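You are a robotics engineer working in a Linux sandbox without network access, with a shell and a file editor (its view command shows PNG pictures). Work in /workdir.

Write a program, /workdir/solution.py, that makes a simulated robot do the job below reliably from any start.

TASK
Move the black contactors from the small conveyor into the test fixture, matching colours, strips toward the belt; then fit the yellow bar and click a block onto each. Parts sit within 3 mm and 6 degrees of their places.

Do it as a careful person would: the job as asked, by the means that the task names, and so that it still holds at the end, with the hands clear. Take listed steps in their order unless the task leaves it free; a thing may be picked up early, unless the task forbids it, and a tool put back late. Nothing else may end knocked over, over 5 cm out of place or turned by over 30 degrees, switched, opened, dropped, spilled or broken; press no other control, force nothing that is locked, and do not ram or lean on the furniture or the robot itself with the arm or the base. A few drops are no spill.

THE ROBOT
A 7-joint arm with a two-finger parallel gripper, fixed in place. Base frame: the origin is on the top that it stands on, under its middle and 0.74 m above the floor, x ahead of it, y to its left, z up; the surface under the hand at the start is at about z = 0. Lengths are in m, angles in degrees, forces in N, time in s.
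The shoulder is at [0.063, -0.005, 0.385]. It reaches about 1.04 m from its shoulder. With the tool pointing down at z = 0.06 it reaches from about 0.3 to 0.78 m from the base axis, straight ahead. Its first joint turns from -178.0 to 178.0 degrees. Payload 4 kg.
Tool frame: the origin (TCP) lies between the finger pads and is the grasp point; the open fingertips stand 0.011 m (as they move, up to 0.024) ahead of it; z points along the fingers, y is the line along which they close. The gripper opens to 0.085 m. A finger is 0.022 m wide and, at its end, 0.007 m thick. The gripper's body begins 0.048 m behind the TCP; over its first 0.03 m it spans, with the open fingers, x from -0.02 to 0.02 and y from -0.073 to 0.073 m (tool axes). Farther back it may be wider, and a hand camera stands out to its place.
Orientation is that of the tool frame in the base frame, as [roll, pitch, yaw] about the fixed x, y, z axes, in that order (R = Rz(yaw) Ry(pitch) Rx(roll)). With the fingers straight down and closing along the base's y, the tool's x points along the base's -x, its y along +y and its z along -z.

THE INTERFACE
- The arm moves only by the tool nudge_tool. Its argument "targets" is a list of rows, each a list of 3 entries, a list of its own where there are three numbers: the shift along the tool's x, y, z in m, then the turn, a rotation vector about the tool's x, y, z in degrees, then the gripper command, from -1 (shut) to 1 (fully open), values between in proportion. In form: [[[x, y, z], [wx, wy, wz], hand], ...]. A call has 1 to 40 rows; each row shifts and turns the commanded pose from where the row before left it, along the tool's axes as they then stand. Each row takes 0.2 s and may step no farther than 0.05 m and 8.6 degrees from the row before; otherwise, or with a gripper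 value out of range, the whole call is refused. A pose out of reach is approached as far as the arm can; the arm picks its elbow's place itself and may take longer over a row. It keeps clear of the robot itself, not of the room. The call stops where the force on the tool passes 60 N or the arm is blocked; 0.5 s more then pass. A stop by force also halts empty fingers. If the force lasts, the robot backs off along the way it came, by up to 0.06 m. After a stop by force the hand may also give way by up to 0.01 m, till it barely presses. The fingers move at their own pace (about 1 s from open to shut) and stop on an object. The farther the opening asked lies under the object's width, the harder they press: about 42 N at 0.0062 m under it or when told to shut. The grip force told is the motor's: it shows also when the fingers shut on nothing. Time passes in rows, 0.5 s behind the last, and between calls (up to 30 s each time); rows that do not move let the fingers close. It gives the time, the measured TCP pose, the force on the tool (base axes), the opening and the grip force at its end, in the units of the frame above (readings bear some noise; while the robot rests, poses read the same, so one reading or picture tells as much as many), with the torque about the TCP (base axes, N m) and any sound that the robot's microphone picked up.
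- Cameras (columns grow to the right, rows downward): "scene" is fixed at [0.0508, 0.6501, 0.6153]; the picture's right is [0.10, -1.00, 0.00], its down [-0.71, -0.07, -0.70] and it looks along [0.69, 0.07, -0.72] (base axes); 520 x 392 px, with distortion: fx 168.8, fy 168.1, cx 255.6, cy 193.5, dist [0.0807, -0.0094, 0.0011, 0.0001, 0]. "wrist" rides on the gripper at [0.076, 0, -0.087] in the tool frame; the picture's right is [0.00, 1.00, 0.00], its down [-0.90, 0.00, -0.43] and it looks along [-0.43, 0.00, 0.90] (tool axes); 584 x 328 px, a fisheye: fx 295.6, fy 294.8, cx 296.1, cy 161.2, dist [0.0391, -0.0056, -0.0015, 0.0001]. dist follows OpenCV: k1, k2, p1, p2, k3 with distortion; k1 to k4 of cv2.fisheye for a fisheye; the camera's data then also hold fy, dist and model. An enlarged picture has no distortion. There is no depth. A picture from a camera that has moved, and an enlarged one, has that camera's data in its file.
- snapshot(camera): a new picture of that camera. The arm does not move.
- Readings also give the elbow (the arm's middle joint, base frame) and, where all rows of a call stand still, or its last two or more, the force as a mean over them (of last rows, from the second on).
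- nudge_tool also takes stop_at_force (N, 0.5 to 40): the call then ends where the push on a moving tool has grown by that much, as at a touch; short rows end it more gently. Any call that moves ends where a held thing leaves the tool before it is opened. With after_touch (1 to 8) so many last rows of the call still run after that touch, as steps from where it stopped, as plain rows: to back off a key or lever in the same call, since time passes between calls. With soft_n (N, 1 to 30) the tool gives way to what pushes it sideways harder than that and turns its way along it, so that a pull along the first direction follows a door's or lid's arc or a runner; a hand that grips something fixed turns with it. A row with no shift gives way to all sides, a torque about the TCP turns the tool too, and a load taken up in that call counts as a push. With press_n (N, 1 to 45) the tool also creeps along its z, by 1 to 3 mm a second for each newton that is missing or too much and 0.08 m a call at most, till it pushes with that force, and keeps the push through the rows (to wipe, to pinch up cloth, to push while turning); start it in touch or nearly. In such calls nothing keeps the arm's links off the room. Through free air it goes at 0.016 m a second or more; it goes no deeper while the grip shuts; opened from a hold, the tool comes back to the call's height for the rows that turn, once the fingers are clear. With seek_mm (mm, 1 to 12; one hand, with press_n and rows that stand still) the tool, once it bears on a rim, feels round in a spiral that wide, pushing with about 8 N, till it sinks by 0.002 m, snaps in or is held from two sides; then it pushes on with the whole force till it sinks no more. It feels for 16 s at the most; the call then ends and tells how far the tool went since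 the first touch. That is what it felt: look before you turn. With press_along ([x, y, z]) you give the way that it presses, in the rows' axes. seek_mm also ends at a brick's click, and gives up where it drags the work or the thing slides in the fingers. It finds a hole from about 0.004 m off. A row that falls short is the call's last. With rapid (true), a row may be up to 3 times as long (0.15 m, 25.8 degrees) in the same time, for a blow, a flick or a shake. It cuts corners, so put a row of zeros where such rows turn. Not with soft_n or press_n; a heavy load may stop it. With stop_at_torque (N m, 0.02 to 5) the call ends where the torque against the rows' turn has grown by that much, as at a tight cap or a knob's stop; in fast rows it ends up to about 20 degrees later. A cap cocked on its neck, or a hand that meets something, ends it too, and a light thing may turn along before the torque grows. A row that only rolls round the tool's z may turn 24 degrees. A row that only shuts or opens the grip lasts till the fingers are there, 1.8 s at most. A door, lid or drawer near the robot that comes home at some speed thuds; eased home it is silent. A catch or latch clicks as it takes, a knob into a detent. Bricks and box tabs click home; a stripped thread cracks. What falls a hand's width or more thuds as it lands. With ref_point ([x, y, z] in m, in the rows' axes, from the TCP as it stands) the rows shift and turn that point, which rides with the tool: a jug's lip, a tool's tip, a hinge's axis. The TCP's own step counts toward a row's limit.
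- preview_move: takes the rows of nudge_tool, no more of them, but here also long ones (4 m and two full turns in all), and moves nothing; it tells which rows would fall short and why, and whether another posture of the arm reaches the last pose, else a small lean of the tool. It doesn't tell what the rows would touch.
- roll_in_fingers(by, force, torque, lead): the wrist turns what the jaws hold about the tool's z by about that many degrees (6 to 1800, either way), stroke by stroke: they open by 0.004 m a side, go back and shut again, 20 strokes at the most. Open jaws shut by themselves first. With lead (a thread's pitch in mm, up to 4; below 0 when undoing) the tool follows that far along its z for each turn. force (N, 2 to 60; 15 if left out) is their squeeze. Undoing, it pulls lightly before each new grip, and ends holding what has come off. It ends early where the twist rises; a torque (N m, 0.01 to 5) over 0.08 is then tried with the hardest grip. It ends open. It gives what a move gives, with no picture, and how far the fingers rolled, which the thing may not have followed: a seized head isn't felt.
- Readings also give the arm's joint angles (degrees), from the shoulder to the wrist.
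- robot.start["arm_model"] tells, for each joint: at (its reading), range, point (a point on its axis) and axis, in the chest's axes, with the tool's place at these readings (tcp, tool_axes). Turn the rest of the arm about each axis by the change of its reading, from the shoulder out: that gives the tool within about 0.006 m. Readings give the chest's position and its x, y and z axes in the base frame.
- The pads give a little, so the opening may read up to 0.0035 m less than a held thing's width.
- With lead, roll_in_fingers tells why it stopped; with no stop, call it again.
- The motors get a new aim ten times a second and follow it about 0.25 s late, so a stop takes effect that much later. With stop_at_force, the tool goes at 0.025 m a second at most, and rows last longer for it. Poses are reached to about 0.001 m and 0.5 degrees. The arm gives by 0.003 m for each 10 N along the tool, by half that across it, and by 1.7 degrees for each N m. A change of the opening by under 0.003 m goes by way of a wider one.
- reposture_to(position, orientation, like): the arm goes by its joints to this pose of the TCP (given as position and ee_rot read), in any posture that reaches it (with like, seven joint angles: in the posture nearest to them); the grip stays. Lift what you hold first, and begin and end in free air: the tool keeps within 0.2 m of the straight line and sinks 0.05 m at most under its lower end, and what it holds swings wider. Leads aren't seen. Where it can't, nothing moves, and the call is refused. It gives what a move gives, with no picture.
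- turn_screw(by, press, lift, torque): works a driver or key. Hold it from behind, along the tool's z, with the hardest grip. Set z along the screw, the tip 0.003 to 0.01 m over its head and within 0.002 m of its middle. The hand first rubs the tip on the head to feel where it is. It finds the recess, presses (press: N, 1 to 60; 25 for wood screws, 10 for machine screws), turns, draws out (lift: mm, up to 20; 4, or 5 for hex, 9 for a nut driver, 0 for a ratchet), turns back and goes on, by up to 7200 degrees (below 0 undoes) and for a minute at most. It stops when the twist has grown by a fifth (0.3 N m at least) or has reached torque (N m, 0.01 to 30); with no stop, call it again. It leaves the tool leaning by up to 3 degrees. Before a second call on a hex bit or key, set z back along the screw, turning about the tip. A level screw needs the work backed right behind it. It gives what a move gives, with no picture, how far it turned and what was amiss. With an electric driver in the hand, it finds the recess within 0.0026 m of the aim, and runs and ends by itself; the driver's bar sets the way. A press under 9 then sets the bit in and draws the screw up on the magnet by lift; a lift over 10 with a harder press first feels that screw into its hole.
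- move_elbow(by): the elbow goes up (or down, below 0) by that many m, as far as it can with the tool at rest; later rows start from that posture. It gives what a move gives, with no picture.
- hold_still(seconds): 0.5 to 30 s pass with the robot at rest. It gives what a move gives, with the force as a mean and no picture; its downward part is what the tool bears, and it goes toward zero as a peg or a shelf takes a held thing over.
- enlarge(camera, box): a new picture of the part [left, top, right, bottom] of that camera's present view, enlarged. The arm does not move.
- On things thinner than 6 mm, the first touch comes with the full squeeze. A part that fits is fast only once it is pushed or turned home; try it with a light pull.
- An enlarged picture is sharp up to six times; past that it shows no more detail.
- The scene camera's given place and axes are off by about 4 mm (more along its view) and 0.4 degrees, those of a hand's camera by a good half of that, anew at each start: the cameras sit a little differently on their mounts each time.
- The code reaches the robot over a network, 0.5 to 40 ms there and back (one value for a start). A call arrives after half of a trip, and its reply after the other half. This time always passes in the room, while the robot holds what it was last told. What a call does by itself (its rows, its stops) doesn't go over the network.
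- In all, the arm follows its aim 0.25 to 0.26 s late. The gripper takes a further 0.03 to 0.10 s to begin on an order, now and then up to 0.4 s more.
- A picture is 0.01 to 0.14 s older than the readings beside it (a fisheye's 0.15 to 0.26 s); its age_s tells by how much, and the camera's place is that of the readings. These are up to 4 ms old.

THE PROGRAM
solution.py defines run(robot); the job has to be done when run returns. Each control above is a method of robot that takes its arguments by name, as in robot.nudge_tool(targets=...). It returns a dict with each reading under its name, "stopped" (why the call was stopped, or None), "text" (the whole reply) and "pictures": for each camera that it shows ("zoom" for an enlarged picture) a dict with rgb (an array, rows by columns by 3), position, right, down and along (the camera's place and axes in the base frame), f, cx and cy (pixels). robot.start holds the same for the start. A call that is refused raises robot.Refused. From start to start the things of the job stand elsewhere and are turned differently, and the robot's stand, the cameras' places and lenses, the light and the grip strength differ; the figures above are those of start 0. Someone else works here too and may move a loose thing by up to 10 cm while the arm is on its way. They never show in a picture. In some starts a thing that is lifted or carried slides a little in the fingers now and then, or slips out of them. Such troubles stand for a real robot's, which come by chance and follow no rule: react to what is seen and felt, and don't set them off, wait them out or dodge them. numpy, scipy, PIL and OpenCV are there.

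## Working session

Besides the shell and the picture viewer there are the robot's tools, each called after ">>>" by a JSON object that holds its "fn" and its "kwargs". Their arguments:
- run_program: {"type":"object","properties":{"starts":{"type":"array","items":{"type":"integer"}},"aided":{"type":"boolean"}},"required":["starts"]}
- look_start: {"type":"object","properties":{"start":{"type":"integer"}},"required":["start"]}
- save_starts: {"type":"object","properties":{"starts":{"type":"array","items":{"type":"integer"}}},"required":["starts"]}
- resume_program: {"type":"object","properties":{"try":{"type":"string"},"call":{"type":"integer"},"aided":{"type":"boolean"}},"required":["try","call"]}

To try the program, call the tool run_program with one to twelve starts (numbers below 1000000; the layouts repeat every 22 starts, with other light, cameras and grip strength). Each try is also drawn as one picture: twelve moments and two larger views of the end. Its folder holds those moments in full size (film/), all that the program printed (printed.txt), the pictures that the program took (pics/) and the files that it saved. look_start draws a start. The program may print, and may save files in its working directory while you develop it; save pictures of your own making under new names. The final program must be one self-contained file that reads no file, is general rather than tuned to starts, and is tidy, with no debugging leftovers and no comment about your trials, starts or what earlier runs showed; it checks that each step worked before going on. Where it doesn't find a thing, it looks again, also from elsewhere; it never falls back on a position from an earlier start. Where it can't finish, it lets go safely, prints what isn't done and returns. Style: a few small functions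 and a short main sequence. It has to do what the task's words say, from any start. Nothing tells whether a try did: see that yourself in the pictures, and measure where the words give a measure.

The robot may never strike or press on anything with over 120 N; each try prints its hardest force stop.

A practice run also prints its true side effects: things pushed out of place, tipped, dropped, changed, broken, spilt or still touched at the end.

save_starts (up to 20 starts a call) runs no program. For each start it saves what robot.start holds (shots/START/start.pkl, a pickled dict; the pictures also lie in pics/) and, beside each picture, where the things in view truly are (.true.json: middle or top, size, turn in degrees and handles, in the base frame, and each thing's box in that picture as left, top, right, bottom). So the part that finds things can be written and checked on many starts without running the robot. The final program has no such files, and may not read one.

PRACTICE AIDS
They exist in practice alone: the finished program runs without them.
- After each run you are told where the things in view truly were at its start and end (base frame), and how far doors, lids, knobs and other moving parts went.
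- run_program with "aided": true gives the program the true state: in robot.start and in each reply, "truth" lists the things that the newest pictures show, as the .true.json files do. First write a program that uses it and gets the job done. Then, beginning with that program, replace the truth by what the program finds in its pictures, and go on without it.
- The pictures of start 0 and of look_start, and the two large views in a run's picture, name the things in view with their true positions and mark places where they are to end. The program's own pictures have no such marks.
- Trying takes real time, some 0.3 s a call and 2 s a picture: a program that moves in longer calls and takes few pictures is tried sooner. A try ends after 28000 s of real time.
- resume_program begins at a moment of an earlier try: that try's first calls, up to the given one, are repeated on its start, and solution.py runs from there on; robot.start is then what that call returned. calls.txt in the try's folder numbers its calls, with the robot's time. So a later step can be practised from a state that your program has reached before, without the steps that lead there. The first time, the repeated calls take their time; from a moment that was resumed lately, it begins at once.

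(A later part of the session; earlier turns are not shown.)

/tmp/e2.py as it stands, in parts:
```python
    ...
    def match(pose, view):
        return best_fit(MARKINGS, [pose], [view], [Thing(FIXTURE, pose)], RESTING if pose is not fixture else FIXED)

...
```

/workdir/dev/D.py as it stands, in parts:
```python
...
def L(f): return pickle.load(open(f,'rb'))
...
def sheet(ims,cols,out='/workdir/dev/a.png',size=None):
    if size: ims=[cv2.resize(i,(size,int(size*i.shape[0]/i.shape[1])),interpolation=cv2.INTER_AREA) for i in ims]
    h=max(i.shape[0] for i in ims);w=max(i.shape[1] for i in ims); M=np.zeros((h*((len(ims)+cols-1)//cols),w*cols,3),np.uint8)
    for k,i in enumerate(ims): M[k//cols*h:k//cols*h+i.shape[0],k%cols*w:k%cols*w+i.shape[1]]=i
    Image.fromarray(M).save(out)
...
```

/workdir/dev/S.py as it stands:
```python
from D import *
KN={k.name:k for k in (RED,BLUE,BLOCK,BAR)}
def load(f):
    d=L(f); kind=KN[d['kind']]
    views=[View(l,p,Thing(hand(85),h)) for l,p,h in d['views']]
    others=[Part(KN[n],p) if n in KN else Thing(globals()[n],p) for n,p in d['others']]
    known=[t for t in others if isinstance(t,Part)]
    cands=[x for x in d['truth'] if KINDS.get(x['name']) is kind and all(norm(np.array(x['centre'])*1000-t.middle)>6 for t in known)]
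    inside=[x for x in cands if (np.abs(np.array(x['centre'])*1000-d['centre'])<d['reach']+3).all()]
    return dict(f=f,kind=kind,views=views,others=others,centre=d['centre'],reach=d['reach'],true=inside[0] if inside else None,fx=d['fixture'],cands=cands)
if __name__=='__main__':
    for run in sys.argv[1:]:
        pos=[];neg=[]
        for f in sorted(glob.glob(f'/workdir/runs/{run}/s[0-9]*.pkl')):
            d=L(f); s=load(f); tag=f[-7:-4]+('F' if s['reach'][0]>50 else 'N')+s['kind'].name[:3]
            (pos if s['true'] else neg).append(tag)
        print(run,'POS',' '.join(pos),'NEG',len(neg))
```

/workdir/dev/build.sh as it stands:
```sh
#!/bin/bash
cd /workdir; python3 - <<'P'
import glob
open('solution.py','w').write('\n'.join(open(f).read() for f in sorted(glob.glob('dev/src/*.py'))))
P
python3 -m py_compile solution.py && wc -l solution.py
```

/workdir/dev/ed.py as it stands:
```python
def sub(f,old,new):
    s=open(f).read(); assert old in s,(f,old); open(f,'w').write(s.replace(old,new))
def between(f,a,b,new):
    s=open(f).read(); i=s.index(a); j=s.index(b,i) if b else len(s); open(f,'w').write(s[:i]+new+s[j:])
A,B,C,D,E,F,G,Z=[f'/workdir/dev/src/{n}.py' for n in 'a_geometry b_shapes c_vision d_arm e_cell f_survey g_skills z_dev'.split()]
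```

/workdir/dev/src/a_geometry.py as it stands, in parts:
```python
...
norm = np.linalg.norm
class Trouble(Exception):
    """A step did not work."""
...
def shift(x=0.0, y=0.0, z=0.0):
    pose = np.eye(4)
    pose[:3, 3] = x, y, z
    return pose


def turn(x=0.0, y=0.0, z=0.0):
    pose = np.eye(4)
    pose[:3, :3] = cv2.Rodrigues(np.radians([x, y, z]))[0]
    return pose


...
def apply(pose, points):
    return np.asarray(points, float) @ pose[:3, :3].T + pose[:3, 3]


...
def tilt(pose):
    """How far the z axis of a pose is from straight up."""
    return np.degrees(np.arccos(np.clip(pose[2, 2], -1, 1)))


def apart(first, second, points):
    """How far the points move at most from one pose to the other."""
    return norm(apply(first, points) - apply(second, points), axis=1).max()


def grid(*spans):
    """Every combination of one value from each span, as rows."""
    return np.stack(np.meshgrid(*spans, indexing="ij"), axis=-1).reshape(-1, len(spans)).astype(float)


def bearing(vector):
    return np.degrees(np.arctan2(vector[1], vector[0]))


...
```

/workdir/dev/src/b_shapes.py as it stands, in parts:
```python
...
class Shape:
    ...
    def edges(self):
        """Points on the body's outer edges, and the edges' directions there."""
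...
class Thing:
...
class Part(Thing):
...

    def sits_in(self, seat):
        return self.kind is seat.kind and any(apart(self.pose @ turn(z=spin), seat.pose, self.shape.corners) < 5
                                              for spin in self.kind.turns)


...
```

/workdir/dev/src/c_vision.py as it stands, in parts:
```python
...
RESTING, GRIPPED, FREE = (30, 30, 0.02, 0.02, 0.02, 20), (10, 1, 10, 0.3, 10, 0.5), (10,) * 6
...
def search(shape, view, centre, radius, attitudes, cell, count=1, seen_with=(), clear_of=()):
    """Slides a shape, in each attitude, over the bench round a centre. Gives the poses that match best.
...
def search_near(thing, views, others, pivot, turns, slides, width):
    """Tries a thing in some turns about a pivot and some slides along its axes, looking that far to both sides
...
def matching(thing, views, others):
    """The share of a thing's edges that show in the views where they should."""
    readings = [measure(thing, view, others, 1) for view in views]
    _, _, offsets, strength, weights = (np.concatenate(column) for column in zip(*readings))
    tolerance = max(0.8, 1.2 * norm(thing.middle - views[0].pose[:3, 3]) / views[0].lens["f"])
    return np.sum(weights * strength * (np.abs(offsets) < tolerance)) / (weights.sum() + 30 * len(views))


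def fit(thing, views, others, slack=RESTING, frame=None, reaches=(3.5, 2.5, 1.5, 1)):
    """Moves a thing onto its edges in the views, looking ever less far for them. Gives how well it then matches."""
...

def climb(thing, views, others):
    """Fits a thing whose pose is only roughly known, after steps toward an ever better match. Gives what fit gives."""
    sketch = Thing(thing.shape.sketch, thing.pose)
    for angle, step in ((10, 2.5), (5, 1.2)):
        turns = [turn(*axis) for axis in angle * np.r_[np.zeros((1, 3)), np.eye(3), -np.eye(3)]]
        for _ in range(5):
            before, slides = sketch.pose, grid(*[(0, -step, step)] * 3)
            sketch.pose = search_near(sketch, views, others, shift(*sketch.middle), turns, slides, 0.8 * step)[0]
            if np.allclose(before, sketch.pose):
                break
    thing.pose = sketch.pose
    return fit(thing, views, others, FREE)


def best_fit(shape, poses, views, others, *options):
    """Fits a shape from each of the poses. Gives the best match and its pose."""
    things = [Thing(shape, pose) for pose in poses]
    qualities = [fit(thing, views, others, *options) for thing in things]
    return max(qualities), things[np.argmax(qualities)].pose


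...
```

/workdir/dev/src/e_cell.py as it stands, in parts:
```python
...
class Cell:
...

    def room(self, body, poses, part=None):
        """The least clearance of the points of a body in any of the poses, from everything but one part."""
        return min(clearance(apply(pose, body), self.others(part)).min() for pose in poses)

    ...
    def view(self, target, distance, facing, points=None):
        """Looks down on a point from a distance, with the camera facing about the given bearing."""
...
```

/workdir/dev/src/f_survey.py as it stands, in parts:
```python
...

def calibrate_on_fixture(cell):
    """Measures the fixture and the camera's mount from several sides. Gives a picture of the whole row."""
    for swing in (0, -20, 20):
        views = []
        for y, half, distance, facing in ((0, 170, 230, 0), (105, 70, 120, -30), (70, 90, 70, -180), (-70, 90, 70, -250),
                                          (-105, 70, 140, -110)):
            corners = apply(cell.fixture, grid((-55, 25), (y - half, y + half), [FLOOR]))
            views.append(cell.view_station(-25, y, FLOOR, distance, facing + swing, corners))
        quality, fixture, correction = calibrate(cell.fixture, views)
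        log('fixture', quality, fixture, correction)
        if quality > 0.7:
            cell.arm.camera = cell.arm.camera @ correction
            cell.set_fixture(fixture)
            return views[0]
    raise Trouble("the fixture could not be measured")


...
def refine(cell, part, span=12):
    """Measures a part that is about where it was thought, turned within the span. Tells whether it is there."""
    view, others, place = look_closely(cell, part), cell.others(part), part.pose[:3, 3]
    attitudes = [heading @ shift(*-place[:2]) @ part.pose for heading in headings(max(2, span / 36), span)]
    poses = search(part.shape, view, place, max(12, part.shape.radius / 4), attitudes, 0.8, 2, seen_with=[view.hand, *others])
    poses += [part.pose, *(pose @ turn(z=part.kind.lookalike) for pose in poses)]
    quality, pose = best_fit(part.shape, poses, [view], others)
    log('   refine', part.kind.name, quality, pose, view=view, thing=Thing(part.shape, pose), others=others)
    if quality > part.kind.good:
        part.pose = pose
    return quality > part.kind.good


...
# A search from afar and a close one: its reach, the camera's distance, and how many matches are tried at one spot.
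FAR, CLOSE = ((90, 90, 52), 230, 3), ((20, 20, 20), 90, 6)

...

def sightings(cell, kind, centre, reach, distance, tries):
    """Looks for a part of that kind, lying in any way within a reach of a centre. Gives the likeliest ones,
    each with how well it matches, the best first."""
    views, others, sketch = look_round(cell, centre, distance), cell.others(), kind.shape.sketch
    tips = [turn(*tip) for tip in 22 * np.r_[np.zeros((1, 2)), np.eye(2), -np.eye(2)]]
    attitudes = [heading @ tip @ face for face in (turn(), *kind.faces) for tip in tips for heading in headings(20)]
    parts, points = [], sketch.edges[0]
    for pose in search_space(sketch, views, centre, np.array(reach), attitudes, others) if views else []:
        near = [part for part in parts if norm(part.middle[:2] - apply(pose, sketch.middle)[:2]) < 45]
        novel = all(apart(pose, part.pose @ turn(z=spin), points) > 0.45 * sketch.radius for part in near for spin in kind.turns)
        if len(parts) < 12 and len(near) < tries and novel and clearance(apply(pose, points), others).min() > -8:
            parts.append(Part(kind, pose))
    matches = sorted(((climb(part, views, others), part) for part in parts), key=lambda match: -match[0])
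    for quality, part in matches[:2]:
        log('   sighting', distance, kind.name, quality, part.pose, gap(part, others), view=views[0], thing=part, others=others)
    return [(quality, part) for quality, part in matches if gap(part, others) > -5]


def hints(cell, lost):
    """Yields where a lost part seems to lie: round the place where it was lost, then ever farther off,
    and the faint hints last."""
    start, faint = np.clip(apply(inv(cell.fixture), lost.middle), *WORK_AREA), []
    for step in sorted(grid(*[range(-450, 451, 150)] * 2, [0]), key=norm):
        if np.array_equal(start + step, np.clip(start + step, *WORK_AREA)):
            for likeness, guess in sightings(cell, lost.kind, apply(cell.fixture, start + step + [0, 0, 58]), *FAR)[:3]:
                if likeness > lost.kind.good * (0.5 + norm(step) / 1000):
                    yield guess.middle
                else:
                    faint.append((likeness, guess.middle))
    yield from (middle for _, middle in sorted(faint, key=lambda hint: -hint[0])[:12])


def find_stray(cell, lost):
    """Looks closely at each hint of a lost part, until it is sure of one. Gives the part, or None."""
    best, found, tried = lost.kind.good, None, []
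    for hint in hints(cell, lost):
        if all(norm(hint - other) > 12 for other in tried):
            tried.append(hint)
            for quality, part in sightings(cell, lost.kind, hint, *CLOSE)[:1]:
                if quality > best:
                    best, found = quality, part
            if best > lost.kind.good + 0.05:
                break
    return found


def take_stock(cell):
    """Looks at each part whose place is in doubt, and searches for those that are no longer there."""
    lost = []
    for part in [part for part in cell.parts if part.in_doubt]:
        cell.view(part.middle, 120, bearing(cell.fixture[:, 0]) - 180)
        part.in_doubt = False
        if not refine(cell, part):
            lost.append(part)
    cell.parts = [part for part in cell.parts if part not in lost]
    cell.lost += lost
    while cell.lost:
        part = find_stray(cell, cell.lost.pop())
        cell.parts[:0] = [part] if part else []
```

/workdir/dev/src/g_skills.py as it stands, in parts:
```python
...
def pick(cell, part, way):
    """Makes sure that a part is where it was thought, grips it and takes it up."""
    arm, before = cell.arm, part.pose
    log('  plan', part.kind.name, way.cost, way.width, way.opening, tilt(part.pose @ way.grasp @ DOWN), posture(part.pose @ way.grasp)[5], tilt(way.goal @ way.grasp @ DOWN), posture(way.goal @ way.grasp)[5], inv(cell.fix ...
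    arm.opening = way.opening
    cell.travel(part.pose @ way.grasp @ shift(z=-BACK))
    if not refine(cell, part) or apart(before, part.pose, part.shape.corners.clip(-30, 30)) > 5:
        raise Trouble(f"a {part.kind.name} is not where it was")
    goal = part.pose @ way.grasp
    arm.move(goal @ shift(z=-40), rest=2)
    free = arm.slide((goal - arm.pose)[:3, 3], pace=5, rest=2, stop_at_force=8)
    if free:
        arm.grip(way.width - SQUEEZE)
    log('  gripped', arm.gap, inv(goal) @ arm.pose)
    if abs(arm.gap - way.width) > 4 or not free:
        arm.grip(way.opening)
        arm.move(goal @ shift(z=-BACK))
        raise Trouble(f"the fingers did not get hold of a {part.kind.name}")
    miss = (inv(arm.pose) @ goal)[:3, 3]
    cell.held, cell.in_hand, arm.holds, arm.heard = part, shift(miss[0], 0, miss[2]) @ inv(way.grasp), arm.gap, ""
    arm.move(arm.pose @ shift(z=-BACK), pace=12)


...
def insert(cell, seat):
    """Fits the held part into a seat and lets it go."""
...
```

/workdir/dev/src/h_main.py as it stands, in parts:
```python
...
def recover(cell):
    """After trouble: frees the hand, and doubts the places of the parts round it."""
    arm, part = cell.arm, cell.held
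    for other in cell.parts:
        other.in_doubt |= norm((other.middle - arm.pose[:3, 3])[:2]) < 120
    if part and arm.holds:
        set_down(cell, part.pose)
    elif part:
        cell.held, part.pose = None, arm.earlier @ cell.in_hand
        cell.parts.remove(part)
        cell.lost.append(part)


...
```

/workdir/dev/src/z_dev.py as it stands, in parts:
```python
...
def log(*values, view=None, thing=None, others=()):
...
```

```bash
cd /workdir; cat > dev/t42.py <<'P'
from S import *
def steps(thing, views, others):
    sketch = Thing(thing.shape.sketch, thing.pose)
    for angle, step in ((10, 2.5), (5, 1.2)):
        turns = [turn(*axis) for axis in angle * np.r_[np.zeros((1, 3)), np.eye(3), -np.eye(3)]]
        for _ in range(5):
            before, slides = sketch.pose, grid(*[(0, -step, step)] * 3)
            sketch.pose = search_near(sketch, views, others, shift(*sketch.middle), turns, slides, 0.8 * step)[0]
            if np.allclose(before, sketch.pose):
                break
    return sketch.pose
def F(shape,pose,views,others,reaches,slack=FREE):
    t=Thing(shape,pose); return fit(t,views,others,slack,None,reaches),t.pose
def levelled(shape,pose):
    R=pose[:3,:3]; k=np.abs(R[2]).argmax(); axis=R[:,k]*np.sign(R[2,k]); c=np.cross(axis,[0,0,1]); ang=np.degrees(np.arcsin(norm(c)))
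    m=apply(pose,shape.middle); return shift(*m)@turn(*(c/(norm(c)+1e-9)*ang))@shift(*-m)@pose
def polish(shape,q,pose,views,others):
    for _ in range(3):
        m=apply(pose,shape.middle); t=Thing(shape.sketch,pose)
        turns=[turn(*a) for a in 6*np.r_[np.zeros((1,3)),np.eye(3),-np.eye(3)]]
        c=[F(shape,p,views,others,(1.5,1,1)) for p in search_near(t,views,others,shift(*m),turns,grid(*[range(-4,5)]*3),0.8)[:4]]
        q2,p2=max(c,key=lambda x:x[0])
        if q2<q+0.01: break
        q,pose=q2,p2
    return q,pose
if __name__=='__main__':
  for cf in sorted(glob.glob('/workdir/dev/cache_c_*'))[int(sys.argv[1])::2]:
    f,poses=L(cf); s=load(f); sh=s['kind'].shape; V,O=s['views'],s['others']; true=np.array(s['true']['centre'])*1000
    def d(x): return '%.2f d%.1f t%.0f'%(x[0],norm(apply(x[1],sh.middle)-true),tilt(x[1]))
    best=lambda c:max(c,key=lambda x:x[0])
    t0=time.time(); st=[steps(Thing(sh,p),V,O) for p in poses[:6]]; t1=time.time()
    a=[F(sh,p,V,O,(3.5,2.5,1.5,1)) for p in st]; b=[F(sh,p,V,O,(1.5,1,1)) for p in st]; t2=time.time()
    pa=polish(sh,*best(a),V,O); pb=polish(sh,*best(b),V,O); t3=time.time()
    print(cf[-16:-4],s['kind'].name[:3],'T%d'%s['true']['tilt'],'| wide',d(best(a)),'| narrow',d(best(b)),'| pol-w',d(pa),'| pol-n',d(pb),'| %.0f %.0f %.0f'%(t1-t0,t2-t1,t3-t2),flush=True)
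P
export OMP_NUM_THREADS=1; (timeout 570 python3 dev/t42.py 0 > /tmp/m0.txt 2>&1 &) ; timeout 570 python3 dev/t42.py 1 > /tmp/m1.txt 2>&1; sleep 5; cat /tmp/m0.txt /tmp/m1.txt | sort
```

```text
1_start4_072 blu T46 | wide 0.77 d1.3 t45 | narrow 0.77 d1.3 t46 | pol-w 0.77 d1.3 t45 | pol-n 0.77 d1.3 t46 | 15 4 5
1_start4_179 bar T0 | wide 0.77 d1.1 t0 | narrow 0.77 d1.1 t0 | pol-w 0.77 d1.1 t0 | pol-n 0.77 d1.1 t0 | 6 3 2
1_start4_245 blo T90 | wide 0.64 d0.7 t90 | narrow 0.64 d0.7 t90 | pol-w 0.64 d0.7 t90 | pol-n 0.64 d0.7 t90 | 6 2 2
_start10_192 blo T0 | wide 0.65 d0.6 t1 | narrow 0.65 d0.6 t1 | pol-w 0.65 d0.6 t1 | pol-n 0.65 d0.6 t1 | 3 1 1
_start10_341 blo T0 | wide 0.65 d0.8 t0 | narrow 0.64 d0.8 t2 | pol-w 0.65 d0.8 t0 | pol-n 0.64 d0.8 t2 | 3 1 1
_start11_153 bar T0 | wide 0.79 d1.4 t0 | narrow 0.79 d1.4 t0 | pol-w 0.79 d1.4 t0 | pol-n 0.79 d1.4 t0 | 4 2 2
_start11_254 blo T90 | wide 0.50 d0.7 t89 | narrow 0.50 d0.7 t89 | pol-w 0.50 d0.7 t89 | pol-n 0.50 d0.7 t89 | 4 1 1
_start12_065 blu T90 | wide 0.73 d0.8 t91 | narrow 0.73 d0.8 t91 | pol-w 0.73 d0.8 t91 | pol-n 0.73 d0.8 t91 | 8 4 4
_start12_146 red T46 | wide 0.79 d0.7 t45 | narrow 0.78 d0.7 t46 | pol-w 0.79 d0.7 t45 | pol-n 0.78 d0.7 t46 | 9 4 4
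_start12_158 blu T0 | wide 0.72 d1.9 t4 | narrow 0.72 d1.9 t4 | pol-w 0.72 d1.9 t4 | pol-n 0.73 d1.9 t4 | 8 4 7
_start12_241 blu T0 | wide 0.75 d1.0 t2 | narrow 0.74 d0.7 t1 | pol-w 0.75 d1.0 t2 | pol-n 0.74 d0.7 t1 | 9 5 5
_start12_260 blu T0 | wide 0.74 d1.1 t1 | narrow 0.74 d1.0 t0 | pol-w 0.74 d1.1 t1 | pol-n 0.74 d1.0 t0 | 10 4 4
_start13_346 blo T0 | wide 0.61 d0.7 t0 | narrow 0.61 d0.9 t2 | pol-w 0.61 d0.7 t0 | pol-n 0.61 d0.9 t2 | 4 2 2
_start14_119 red T24 | wide 0.82 d1.1 t23 | narrow 0.69 d2.5 t19 | pol-w 0.82 d1.1 t23 | pol-n 0.83 d1.0 t24 | 8 4 6
_start14_219 bar T7 | wide 0.76 d1.2 t5 | narrow 0.76 d1.2 t6 | pol-w 0.76 d1.2 t5 | pol-n 0.76 d1.2 t6 | 6 3 2
_start14_261 blo T0 | wide 0.63 d0.4 t0 | narrow 0.63 d0.5 t0 | pol-w 0.63 d0.4 t0 | pol-n 0.63 d0.5 t0 | 5 3 3
_start14_306 blo T155 | wide 0.66 d0.8 t156 | narrow 0.66 d0.8 t156 | pol-w 0.66 d0.8 t156 | pol-n 0.66 d0.8 t156 | 7 3 2
_start32_123 red T0 | wide 0.80 d1.2 t1 | narrow 0.80 d1.2 t1 | pol-w 0.80 d1.2 t1 | pol-n 0.80 d1.2 t1 | 7 5 4
_start32_149 red T46 | wide 0.81 d1.6 t46 | narrow 0.66 d1.7 t51 | pol-w 0.81 d1.6 t46 | pol-n 0.82 d1.6 t46 | 10 4 7
_start32_155 red T0 | wide 0.48 d3.1 t6 | narrow 0.50 d3.0 t6 | pol-w 0.48 d3.1 t6 | pol-n 0.52 d1.2 t1 | 10 5 6
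_start32_161 red T0 | wide 0.51 d2.8 t6 | narrow 0.45 d2.6 t6 | pol-w 0.51 d2.8 t6 | pol-n 0.51 d1.2 t0 | 9 4 10
_start32_215 red T0 | wide 0.69 d2.8 t6 | narrow 0.66 d3.5 t8 | pol-w 0.69 d2.8 t6 | pol-n 0.70 d3.0 t6 | 9 4 5
_start32_238 red T0 | wide 0.63 d2.8 t6 | narrow 0.65 d3.3 t7 | pol-w 0.69 d1.2 t1 | pol-n 0.69 d1.2 t1 | 10 4 8
_start32_244 red T0 | wide 0.64 d3.0 t5 | narrow 0.59 d3.8 t7 | pol-w 0.68 d1.4 t1 | pol-n 0.69 d1.2 t1 | 7 4 11
_start32_497 red T0 | wide 0.78 d1.7 t5 | narrow 0.74 d1.8 t5 | pol-w 0.80 d0.8 t0 | pol-n 0.80 d1.0 t1 | 11 4 9
```

```bash
cd /workdir; cat > dev/t43.py <<'P'
from S import *
def climb2(thing, views, others, angles=(12,6), top=3, step=1.5):
    quality = matching(thing, views, others)
    slides = step * grid(*[range(-3, 4)] * 3)
    for angle in angles:
        turns = [turn(*axis) for axis in angle * np.r_[np.zeros((1, 3)), np.eye(3), -np.eye(3)]]
        for _ in range(4):
            poses = search_near(Thing(thing.shape.sketch, thing.pose), views, others, shift(*thing.middle), turns, slides, 1.0)
            better, pose = best_fit(thing.shape, poses[:top], views, others, FREE, None, (2, 1.5, 1))
            if better < quality + 0.01:
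                break
            quality, thing.pose = better, pose
    return quality
if __name__=='__main__':
  for cf in sorted(glob.glob('/workdir/dev/cache_c_*'))[int(sys.argv[1])::2]:
    f,poses=L(cf); s=load(f); sh=s['kind'].shape; V,O=s['views'],s['others']; true=np.array(s['true']['centre'])*1000
    def d(x): return '%.2f d%.1f t%.0f'%(x[0],norm(x[1].middle-true),tilt(x[1].pose))
    t0=time.time(); T=[Thing(sh,p) for p in poses[:6]]; r=[(climb2(t,V,O,top=2),t) for t in T]; b=max(r,key=lambda x:x[0])
    print(cf[-16:-4],s['kind'].name[:3],'T%d'%s['true']['tilt'],d(b),'|',' '.join('%.2f'%x[0] for x in r),'| %.0f'%(time.time()-t0),flush=True)
P
export OMP_NUM_THREADS=1; (timeout 570 python3 dev/t43.py 0 > /tmp/m0.txt 2>&1 &) ; timeout 570 python3 dev/t43.py 1 > /tmp/m1.txt 2>&1; sleep 5; cat /tmp/m0.txt /tmp/m1.txt | sort
```

```text
_start35_218 blo T0 | wide 0.63 d0.6 t1 | narrow 0.63 d0.5 t2 | pol-w 0.63 d0.6 t1 | pol-n 0.63 d0.5 t2 | 6 3 3
1_start4_072 blu T46 0.77 d1.3 t45 | 0.77 0.52 0.77 0.77 0.35 0.39 | 36
1_start4_179 bar T0 0.77 d1.1 t0 | 0.77 0.54 0.57 0.52 0.21 0.17 | 17
1_start4_245 blo T90 0.64 d0.7 t90 | 0.64 0.39 0.40 0.30 0.64 0.37 | 17
_start10_192 blo T0 0.65 d1.1 t4 | 0.65 0.41 0.35 0.65 0.31 0.30 | 11
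_start10_341 blo T0 0.65 d0.8 t0 | 0.65 0.41 0.37 0.34 0.45 0.32 | 11
_start11_153 bar T0 0.79 d1.2 t1 | 0.79 0.79 0.21 0.61 0.22 0.38 | 16
_start11_254 blo T90 0.51 d0.7 t89 | 0.50 0.38 0.26 0.50 0.27 0.51 | 8
_start12_065 blu T90 0.73 d0.8 t91 | 0.37 0.35 0.73 0.30 0.39 0.26 | 27
_start12_146 red T46 0.79 d0.6 t46 | 0.79 0.37 0.35 0.45 0.42 0.79 | 31
_start12_158 blu T0 0.73 d1.8 t4 | 0.72 0.73 0.48 0.52 0.54 0.35 | 29
_start12_241 blu T0 0.75 d1.0 t2 | 0.75 0.50 0.46 0.74 0.75 0.37 | 27
_start12_260 blu T0 0.75 d1.1 t2 | 0.74 0.50 0.44 0.75 0.75 0.27 | 28
_start13_346 blo T0 0.61 d1.1 t3 | 0.60 0.35 0.61 0.60 0.37 0.61 | 11
_start14_119 red T24 0.83 d1.0 t24 | 0.83 0.48 0.44 0.83 0.37 0.51 | 30
_start14_219 bar T7 0.76 d1.2 t5 | 0.76 0.76 0.76 0.61 0.38 0.55 | 24
_start14_261 blo T0 0.64 d0.5 t1 | 0.64 0.37 0.34 0.38 0.30 0.64 | 17
_start14_306 blo T155 0.66 d0.8 t156 | 0.66 0.30 0.30 0.30 0.24 0.26 | 18
_start32_123 red T0 0.80 d1.2 t1 | 0.80 0.80 0.31 0.51 0.51 0.32 | 30
_start32_149 red T46 0.82 d1.6 t46 | 0.40 0.81 0.43 0.82 0.42 0.41 | 34
_start32_155 red T0 0.54 d0.8 t1 | 0.53 0.35 0.48 0.36 0.54 0.53 | 27
_start32_161 red T0 0.54 d2.4 t3 | 0.54 0.47 0.52 0.46 0.41 0.33 | 36
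_start32_215 red T0 0.71 d3.0 t7 | 0.51 0.71 0.57 0.57 0.36 0.30 | 27
_start32_244 red T0 0.65 d3.0 t8 | 0.64 0.55 0.65 0.56 0.52 0.34 | 30
_start32_497 red T0 0.80 d1.0 t1 | 0.80 0.75 0.76 0.49 0.52 0.76 | 36
```

```bash
cd /workdir; cat > dev/qstat.py <<'P'
import sys,re,glob,numpy as np,collections
T=collections.defaultdict(list);Fa=collections.defaultdict(list)
for f in sorted(sum((glob.glob(f'/workdir/runs/{p}*/log.txt') for p in sys.argv[1:]),[])):
    if '022_start44' in f: continue
    for l in open(f):
        m=re.search(r'(refine|in hand|sighting 90) (\S+)(?: contactor)? (\d\.\d+) .*TRUE-EST \[(.*?)\] dyaw (\S+) tilt (\S+)/(\S+)',l)
        if not m: continue
        d=np.linalg.norm([float(v) for v in m[4].split()]); k=(m[1],m[2].replace('red','con').replace('blue','con'))
        ok=d<2.5 and abs(float(m[6])-float(m[7]))<6 and (abs(float(m[5]))<5 or float(m[6])>30)
        (T if ok else Fa)[k].append((float(m[3]),f.split('/')[-2][1:].replace('start','')+':'+l.split()[0]+' d%.0f'%d))
for k in sorted(T):
    print(k,len(T[k]),'median %.2f'%np.median([q for q,_ in T[k]]),'\n   low true',' '.join('%.2f(%s)'%x for x in sorted(T[k])[:5]),'\n   high false',' '.join('%.2f(%s)'%x for x in sorted(Fa[k])[::-1][:6]))
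P
python3 dev/qstat.py 020 021 022
```

```text
('in hand', 'bar') 13 median 0.78 
   low true 0.63(20_17:c150 d2) 0.66(20_2:c141 d2) 0.67(20_1:c179 d1) 0.78(21_11:c161 d2) 0.78(21_4:c187 d2) 
   high false 0.78(22_35:c153 d3) 0.67(20_9:c138 d3)
('in hand', 'block') 71 median 0.78 
   low true 0.73(20_1:c261 d0) 0.74(20_1:c248 d1) 0.74(20_2:c185 d1) 0.74(22_34:c149 d2) 0.75(20_17:c259 d0) 
   high false 0.75(20_2:c158 d3)
('in hand', 'con') 89 median 0.79 
   low true 0.67(20_9:c95 d2) 0.73(20_1:c150 d1) 0.73(20_9:c109 d1) 0.75(20_2:c111 d0) 0.75(20_4:c53 d1) 
   high false 0.30(21_14:c100 d34) 0.29(20_9:c109 d19) 0.21(21_14:c100 d32)
('refine', 'bar') 79 median 0.80 
   low true 0.65(20_9:c29 d1) 0.66(20_1:c185 d2) 0.66(20_1:c188 d1) 0.66(20_9:c30 d1) 0.68(20_1:c173 d2) 
   high false 0.85(21_14:c30 d3) 0.82(21_13:c29 d10) 0.79(21_14:c29 d20) 0.79(21_13:c28 d6) 0.76(21_12:c29 d19) 0.73(20_13:c27 d10)
('refine', 'block') 231 median 0.70 
   low true 0.51(22_32:c47 d1) 0.55(20_13:c43 d1) 0.55(21_4:c34 d0) 0.56(20_17:c48 d1) 0.56(20_9:c41 d0) 
   high false 0.39(21_11:c35 d78) 0.35(22_36:c42 d23) 0.31(21_13:c487 d21) 0.30(22_35:c48 d66) 0.30(22_26:c51 d132) 0.28(20_2:c34 d17)
('refine', 'con') 438 median 0.79 
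   low true 0.40(21_12:c131 d1) 0.53(20_9:c18 d1) 0.57(20_4:c22 d1) 0.64(20_4:c114 d1) 0.64(20_4:c150 d1) 
   high false 0.57(22_32:c220 d4) 0.57(22_26:c32 d4) 0.54(22_32:c217 d5) 0.53(22_32:c258 d6) 0.46(22_32:c261 d3) 0.42(22_32:c137 d11)
('sighting 90', 'bar') 5 median 0.83 
   low true 0.82(21_4:c179 d1) 0.83(21_14:c219 d1) 0.83(21_14:c219 d1) 0.84(21_11:c153 d1) 0.84(21_11:c153 d1) 
   high false 0.63(21_14:c189 d53) 0.61(21_4:c179 d42) 0.61(21_14:c189 d51) 0.56(21_14:c201 d38) 0.51(21_14:c201 d38)
('sighting 90', 'block') 23 median 0.62 
   low true 0.50(21_11:c254 d1) 0.50(21_11:c254 d1) 0.59(20_9:c175 d0) 0.59(20_9:c175 d0) 0.59(20_9:c175 d0) 
   high false 0.48(21_11:c229 d41) 0.45(21_14:c306 d20) 0.44(21_11:c303 d42) 0.44(21_10:c293 d36) 0.41(21_13:c334 d19) 0.41(21_10:c341 d1)
('sighting 90', 'con') 19 median 0.77 
   low true 0.66(22_32:c441 d2) 0.68(21_12:c158 d2) 0.72(21_12:c158 d2) 0.73(21_12:c65 d1) 0.74(21_12:c260 d1) 
   high false 0.73(22_32:c497 d3) 0.70(22_32:c256 d3) 0.69(22_32:c215 d3) 0.68(22_32:c123 d3) 0.64(22_32:c244 d3) 0.63(22_32:c238 d3)
```

```bash
cd /workdir; grep -h "in hand" runs/02[0-2]_*/log.txt | python3 -c "
import sys,re
for l in sys.stdin:
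    m=re.search(r'in hand (\S+)(?: contactor)? (\S+) <(\S+) (\S+) (\S+) \| (\S+) (\S+) (\S+)>',l); v=[float(x) for x in m.groups()[1:]]
    if abs(v[1])>2.5 or abs(v[3])>2.5 or abs(v[5])>3 or m[1]=='bar': print(m[1],v)
"; grep "in hand bar" runs/020_start17/log.txt runs/020_start2/log.txt runs/020_start1/log.txt | cut -c1-150; python3 - <<'P'
import re,cv2,sys
sys.path.insert(0,'/workdir/dev')
from D import sheet
ims=[]
for r in ('020_start17','020_start2','022_start47'):
    for l in open(f'/workdir/runs/{r}/log.txt'):
        if 'in hand bar' in l:
            ims.append(cv2.imread(f'/workdir/runs/{r}/'+re.search(r'\[(o\d+)\]',l)[1]+'.jpg')[...,::-1]); break
sheet(ims,3,size=520)
P
```

```text
red [0.73, 0.2, -0.0, 7.2, -0.0, 3.4, -0.0]
bar [0.67, 1.7, -0.0, 0.4, -0.0, -0.0, -0.1]
bar [0.63, 1.1, 0.0, -1.8, -0.0, 0.6, -0.1]
bar [0.66, -1.0, 0.1, 0.9, 0.0, 0.1, -0.0]
blue [0.76, -0.1, -0.2, 3.0, -0.1, -0.5, 0.1]
red [0.67, 1.3, -0.1, 5.5, -0.0, 4.1, -0.1]
red [0.29, 1.9, -0.1, 7.1, -0.0, -4.9, -0.0]
red [0.73, 5.6, -0.2, 25.4, 0.0, 0.5, -0.0]
bar [0.67, -1.3, -0.1, 1.7, 0.0, -1.2, -0.0]
bar [0.79, -1.3, 0.0, -0.1, -0.0, 2.4, -0.0]
block [0.79, -5.1, 0.2, 16.4, 0.0, 11.8, -0.1]
bar [0.78, 1.8, -0.2, -2.2, -0.0, 0.1, -0.1]
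red [0.21, 10.8, -0.5, -3.9, -0.0, -6.9, 0.0]
red [0.3, 6.1, -0.2, -10.0, 0.0, 37.5, -0.1]
bar [0.79, -2.0, -0.0, 0.4, -0.0, 1.9, 0.0]
bar [0.78, 0.8, -0.2, -1.7, -0.0, 1.2, -0.1]
bar [0.79, -0.9, -0.1, -0.9, -0.0, 2.4, -0.0]
red [0.83, 3.4, -0.4, 4.9, 0.0, -0.7, 0.0]
red [0.81, 0.5, -0.4, -0.8, -0.1, 3.7, 0.1]
bar [0.8, -2.0, -0.3, 0.8, 0.0, 1.7, -0.0]
bar [0.79, -2.1, -0.3, 0.8, 0.0, 1.8, 0.0]
bar [0.78, -1.6, -0.4, 0.2, 0.0, 1.7, -0.2]
blue [0.78, -0.4, -0.1, 6.9, -0.0, -0.7, 0.0]
bar [0.78, 0.5, -0.1, 2.8, -0.0, 3.1, -0.1]
block [0.81, 1.2, 0.0, 0.8, 0.0, -5.0, -0.0]
red [0.82, -0.2, -0.1, 5.0, 0.0, -0.9, 0.0]
bar [0.8, -0.3, -0.0, -0.4, -0.0, 1.0, -0.0]
block [0.79, -1.0, -0.1, 5.1, -0.0, 0.1, 0.0]
blue [0.53, -7.5, -3.0, 6.7, -0.0, -6.6, -0.2]
blue [0.42, -12.7, 1.0, 23.7, 0.1, 4.6, -0.3]
bar [0.78, -0.9, -0.2, -0.3, -0.0, 2.4, -0.1]
runs/020_start17/log.txt:c150 t578   in hand bar 0.63 <1.1 0.0 -1.8 | -0.0 0.6 -0.1>  [o036] TRUE-EST [-0.2 -1.8 -0.8] dyaw -0.3 tilt 0/0.7
runs/020_start2/log.txt:c141 t549   in hand bar 0.66 <-1.0 0.1 0.9 | 0.0 0.1 -0.0>  [o037] TRUE-EST [0.1 0.2 1.8] dyaw -0.0 tilt 0/0.2
runs/020_start1/log.txt:c179 t762   in hand bar 0.67 <1.7 -0.0 0.4 | -0.0 -0.0 -0.1>  [o046] TRUE-EST [ 0.2 -0.4  1. ] dyaw -0.1 tilt 0/0.2
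```

View /workdir/dev/a.png

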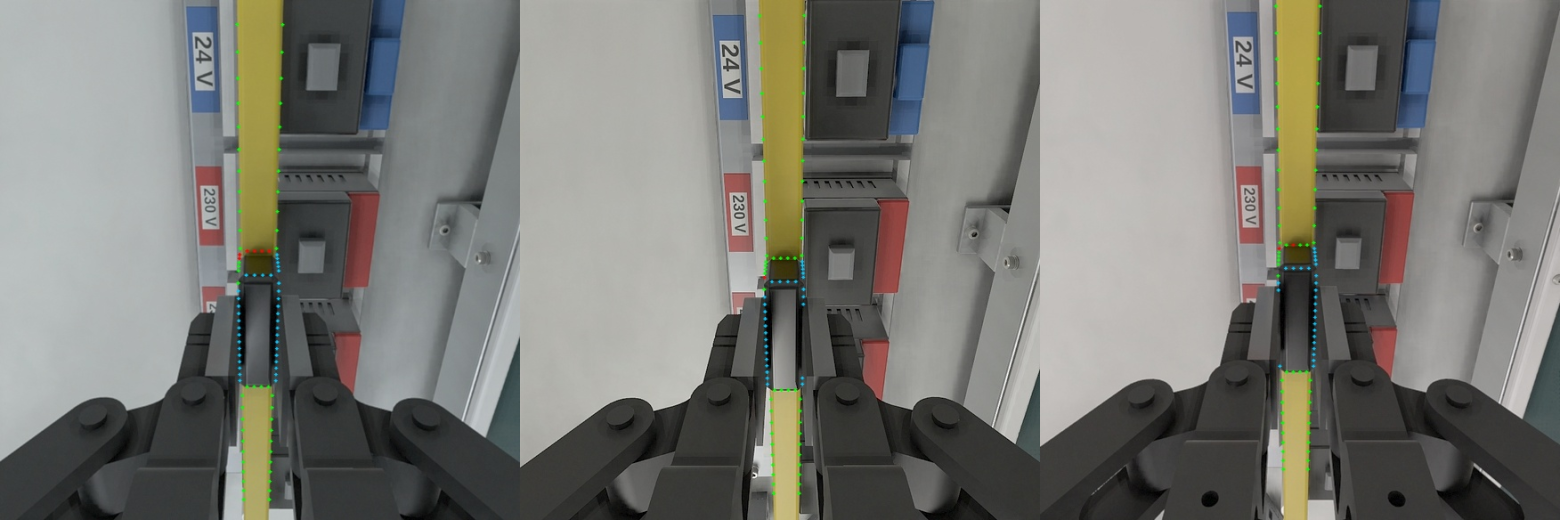

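```bash
cd /workdir; cat > /tmp/e4.py <<'P'
import sys; sys.path.insert(0,'/workdir/dev')
from ed import *
H='/workdir/dev/src/h_main.py'
between(C,'def climb','def best_fit','')
sub(C,'def calibrate','''def climb(thing, views, others):
    """Fits a thing whose pose is only roughly known, by steps toward an ever better match. Gives what fit gives."""
    quality, slides = matching(thing, views, others), 1.5 * grid(*[range(-3, 4)] * 3)
    for angle in (12, 6):
        turns = [turn(*axis) for axis in angle * np.r_[np.zeros((1, 3)), np.eye(3), -np.eye(3)]]
        for _ in range(4):
            poses = search_near(Thing(thing.shape.sketch, thing.pose), views, others, shift(*thing.middle), turns, slides, 1)
            better, pose = best_fit(thing.shape, poses[:2], views, others, FREE, None, (2, 1.5, 1))
            if better < quality + 0.01:
                break
            quality, thing.pose = better, pose
    return quality


def calibrate''')
sub(F,'''    if quality > part.kind.good:
        part.pose = pose
    return quality > part.kind.good
''','''    if quality < part.kind.good * (0.85 if part in cell.parts and part.moved(pose) < 2 else 1):
        return False
    part.pose = pose
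    return True
''')
sub(B,'''    def sits_in(self, seat):
        return self.kind is seat.kind and any(apart(self.pose @ turn(z=spin), seat.pose, self.shape.corners) < 5
                                              for spin in self.kind.turns)
''','''    def moved(self, pose):
        """How far the part's corners are from where they would be in another pose."""
        return min(apart(self.pose @ turn(z=spin), pose, self.shape.corners) for spin in self.kind.turns)

    def sits_in(self, seat):
        return self.kind is seat.kind and self.moved(seat.pose) < 5
''')
sub(E,'''    def room(self''','''    def lose(self, part):
        """Notes that a part is no longer where it was."""
        self.parts.remove(part)
        self.lost.append(part)

    def room(self''')
sub(H,'''        cell.parts.remove(part)
        cell.lost.append(part)
''','''        cell.lose(part)
''')
sub(G,'''    if not refine(cell, part) or apart(before, part.pose, part.shape.corners.clip(-30, 30)) > 5:
        raise Trouble(f"a {part.kind.name} is not where it was")
''','''    if not refine(cell, part):
        cell.lose(part)
        raise Trouble(f"a {part.kind.name} is not where it was")
    if apart(before, part.pose, part.shape.corners.clip(-30, 30)) > 5:
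        raise Trouble(f"a {part.kind.name} has shifted")
''')
between(F,'def take_stock',None,'''def take_stock(cell):
    """Looks at each part whose place is in doubt, and searches for those that are no longer there."""
    for part in [part for part in cell.parts if part.in_doubt]:
        cell.view(part.middle, 120, bearing(cell.fixture[:, 0]) - 180)
        part.in_doubt = False
        if not refine(cell, part):
            cell.lose(part)
    place = 0
    while cell.lost:
        part = find_stray(cell, cell.lost.pop(0))
        if part:
            cell.parts.insert(place, part)
            place += 1
''')
sub(F,"def sightings(cell, kind, centre, reach, distance, tries):","def sightings(cell, kind, centre, reach, distance, tries, guesses=()):")
sub(F,"parts, points = [], sketch.edges[0]","parts, points = list(guesses), sketch.edges[0]")
sub(F,'''    """Yields where a lost part seems to lie: round the place where it was lost, then ever farther off,
    and the faint hints last."""''','''    """Yields what looks like a lost part from afar: round the place where it was lost, then ever farther off,
    and the faint hints last."""''')
sub(F,"yield guess.middle","yield guess")
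sub(F,"faint.append((likeness, guess.middle))","faint.append((likeness, guess))")
sub(F,"yield from (middle for _, middle in sorted","yield from (guess for _, guess in sorted")
sub(F,'''        if all(norm(hint - other) > 12 for other in tried):
            tried.append(hint)
            for quality, part in sightings(cell, lost.kind, hint, *CLOSE)[:1]:''','''        if all(norm(hint.middle - middle) > 12 for middle in tried):
            tried.append(hint.middle)
            for quality, part in sightings(cell, lost.kind, hint.middle, *CLOSE, [hint])[:1]:''')
sub(F,"(20, 20, 20), 90, 6)","(20, 20, 20), 90, 7)")
P
python3 /tmp/e4.py; sed -n '/^def sightings/,$p' dev/src/f_survey.py
```

```text
def sightings(cell, kind, centre, reach, distance, tries, guesses=()):
    """Looks for a part of that kind, lying in any way within a reach of a centre. Gives the likeliest ones,
    each with how well it matches, the best first."""
    views, others, sketch = look_round(cell, centre, distance), cell.others(), kind.shape.sketch
    tips = [turn(*tip) for tip in 22 * np.r_[np.zeros((1, 2)), np.eye(2), -np.eye(2)]]
    attitudes = [heading @ tip @ face for face in (turn(), *kind.faces) for tip in tips for heading in headings(20)]
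    parts, points = list(guesses), sketch.edges[0]
    for pose in search_space(sketch, views, centre, np.array(reach), attitudes, others) if views else []:
        near = [part for part in parts if norm(part.middle[:2] - apply(pose, sketch.middle)[:2]) < 45]
        novel = all(apart(pose, part.pose @ turn(z=spin), points) > 0.45 * sketch.radius for part in near for spin in kind.turns)
        if len(parts) < 12 and len(near) < tries and novel and clearance(apply(pose, points), others).min() > -8:
            parts.append(Part(kind, pose))
    matches = sorted(((climb(part, views, others), part) for part in parts), key=lambda match: -match[0])
    for quality, part in matches[:2]:
        log('   sighting', distance, kind.name, quality, part.pose, gap(part, others), view=views[0], thing=part, others=others)
    return [(quality, part) for quality, part in matches if gap(part, others) > -5]


def hints(cell, lost):
    """Yields what looks like a lost part from afar: round the place where it was lost, then ever farther off,
    and the faint hints last."""
    start, faint = np.clip(apply(inv(cell.fixture), lost.middle), *WORK_AREA), []
    for step in sorted(grid(*[range(-450, 451, 150)] * 2, [0]), key=norm):
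        if np.array_equal(start + step, np.clip(start + step, *WORK_AREA)):
            for likeness, guess in sightings(cell, lost.kind, apply(cell.fixture, start + step + [0, 0, 58]), *FAR)[:3]:
                if likeness > lost.kind.good * (0.5 + norm(step) / 1000):
                    yield guess
                else:
                    faint.append((likeness, guess))
    yield from (guess for _, guess in sorted(faint, key=lambda hint: -hint[0])[:12])


def find_stray(cell, lost):
    """Looks closely at each hint of a lost part, until it is sure of one. Gives the part, or None."""
    best, found, tried = lost.kind.good, None, []
    for hint in hints(cell, lost):
        if all(norm(hint.middle - middle) > 12 for middle in tried):
            tried.append(hint.middle)
            for quality, part in sightings(cell, lost.kind, hint.middle, *CLOSE, [hint])[:1]:
                if quality > best:
                    best, found = quality, part
            if best > lost.kind.good + 0.05:
                break
    return found


def take_stock(cell):
    """Looks at each part whose place is in doubt, and searches for those that are no longer there."""
    for part in [part for part in cell.parts if part.in_doubt]:
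        cell.view(part.middle, 120, bearing(cell.fixture[:, 0]) - 180)
        part.in_doubt = False
        if not refine(cell, part):
            cell.lose(part)
    place = 0
    while cell.lost:
        part = find_stray(cell, cell.lost.pop(0))
        if part:
            cell.parts.insert(place, part)
            place += 1
```

```bash
cd /workdir; cat > /tmp/e5.py <<'P'
import sys; sys.path.insert(0,'/workdir/dev')
from ed import *
between(F,'    place = 0\n',None,'''    while cell.lost:
        part = find_stray(cell, cell.lost.pop(0))
        cell.parts[:0] = [part] if part else []
''')
sub(F,"    tips = [turn(*tip)","    if not views:\n        return []\n    tips = [turn(*tip)")
sub(F,", others) if views else []:",", others):")
P
python3 /tmp/e5.py; dev/build.sh; cp -r dev/src dev/src_v023
```

```text
1373 solution.py
```

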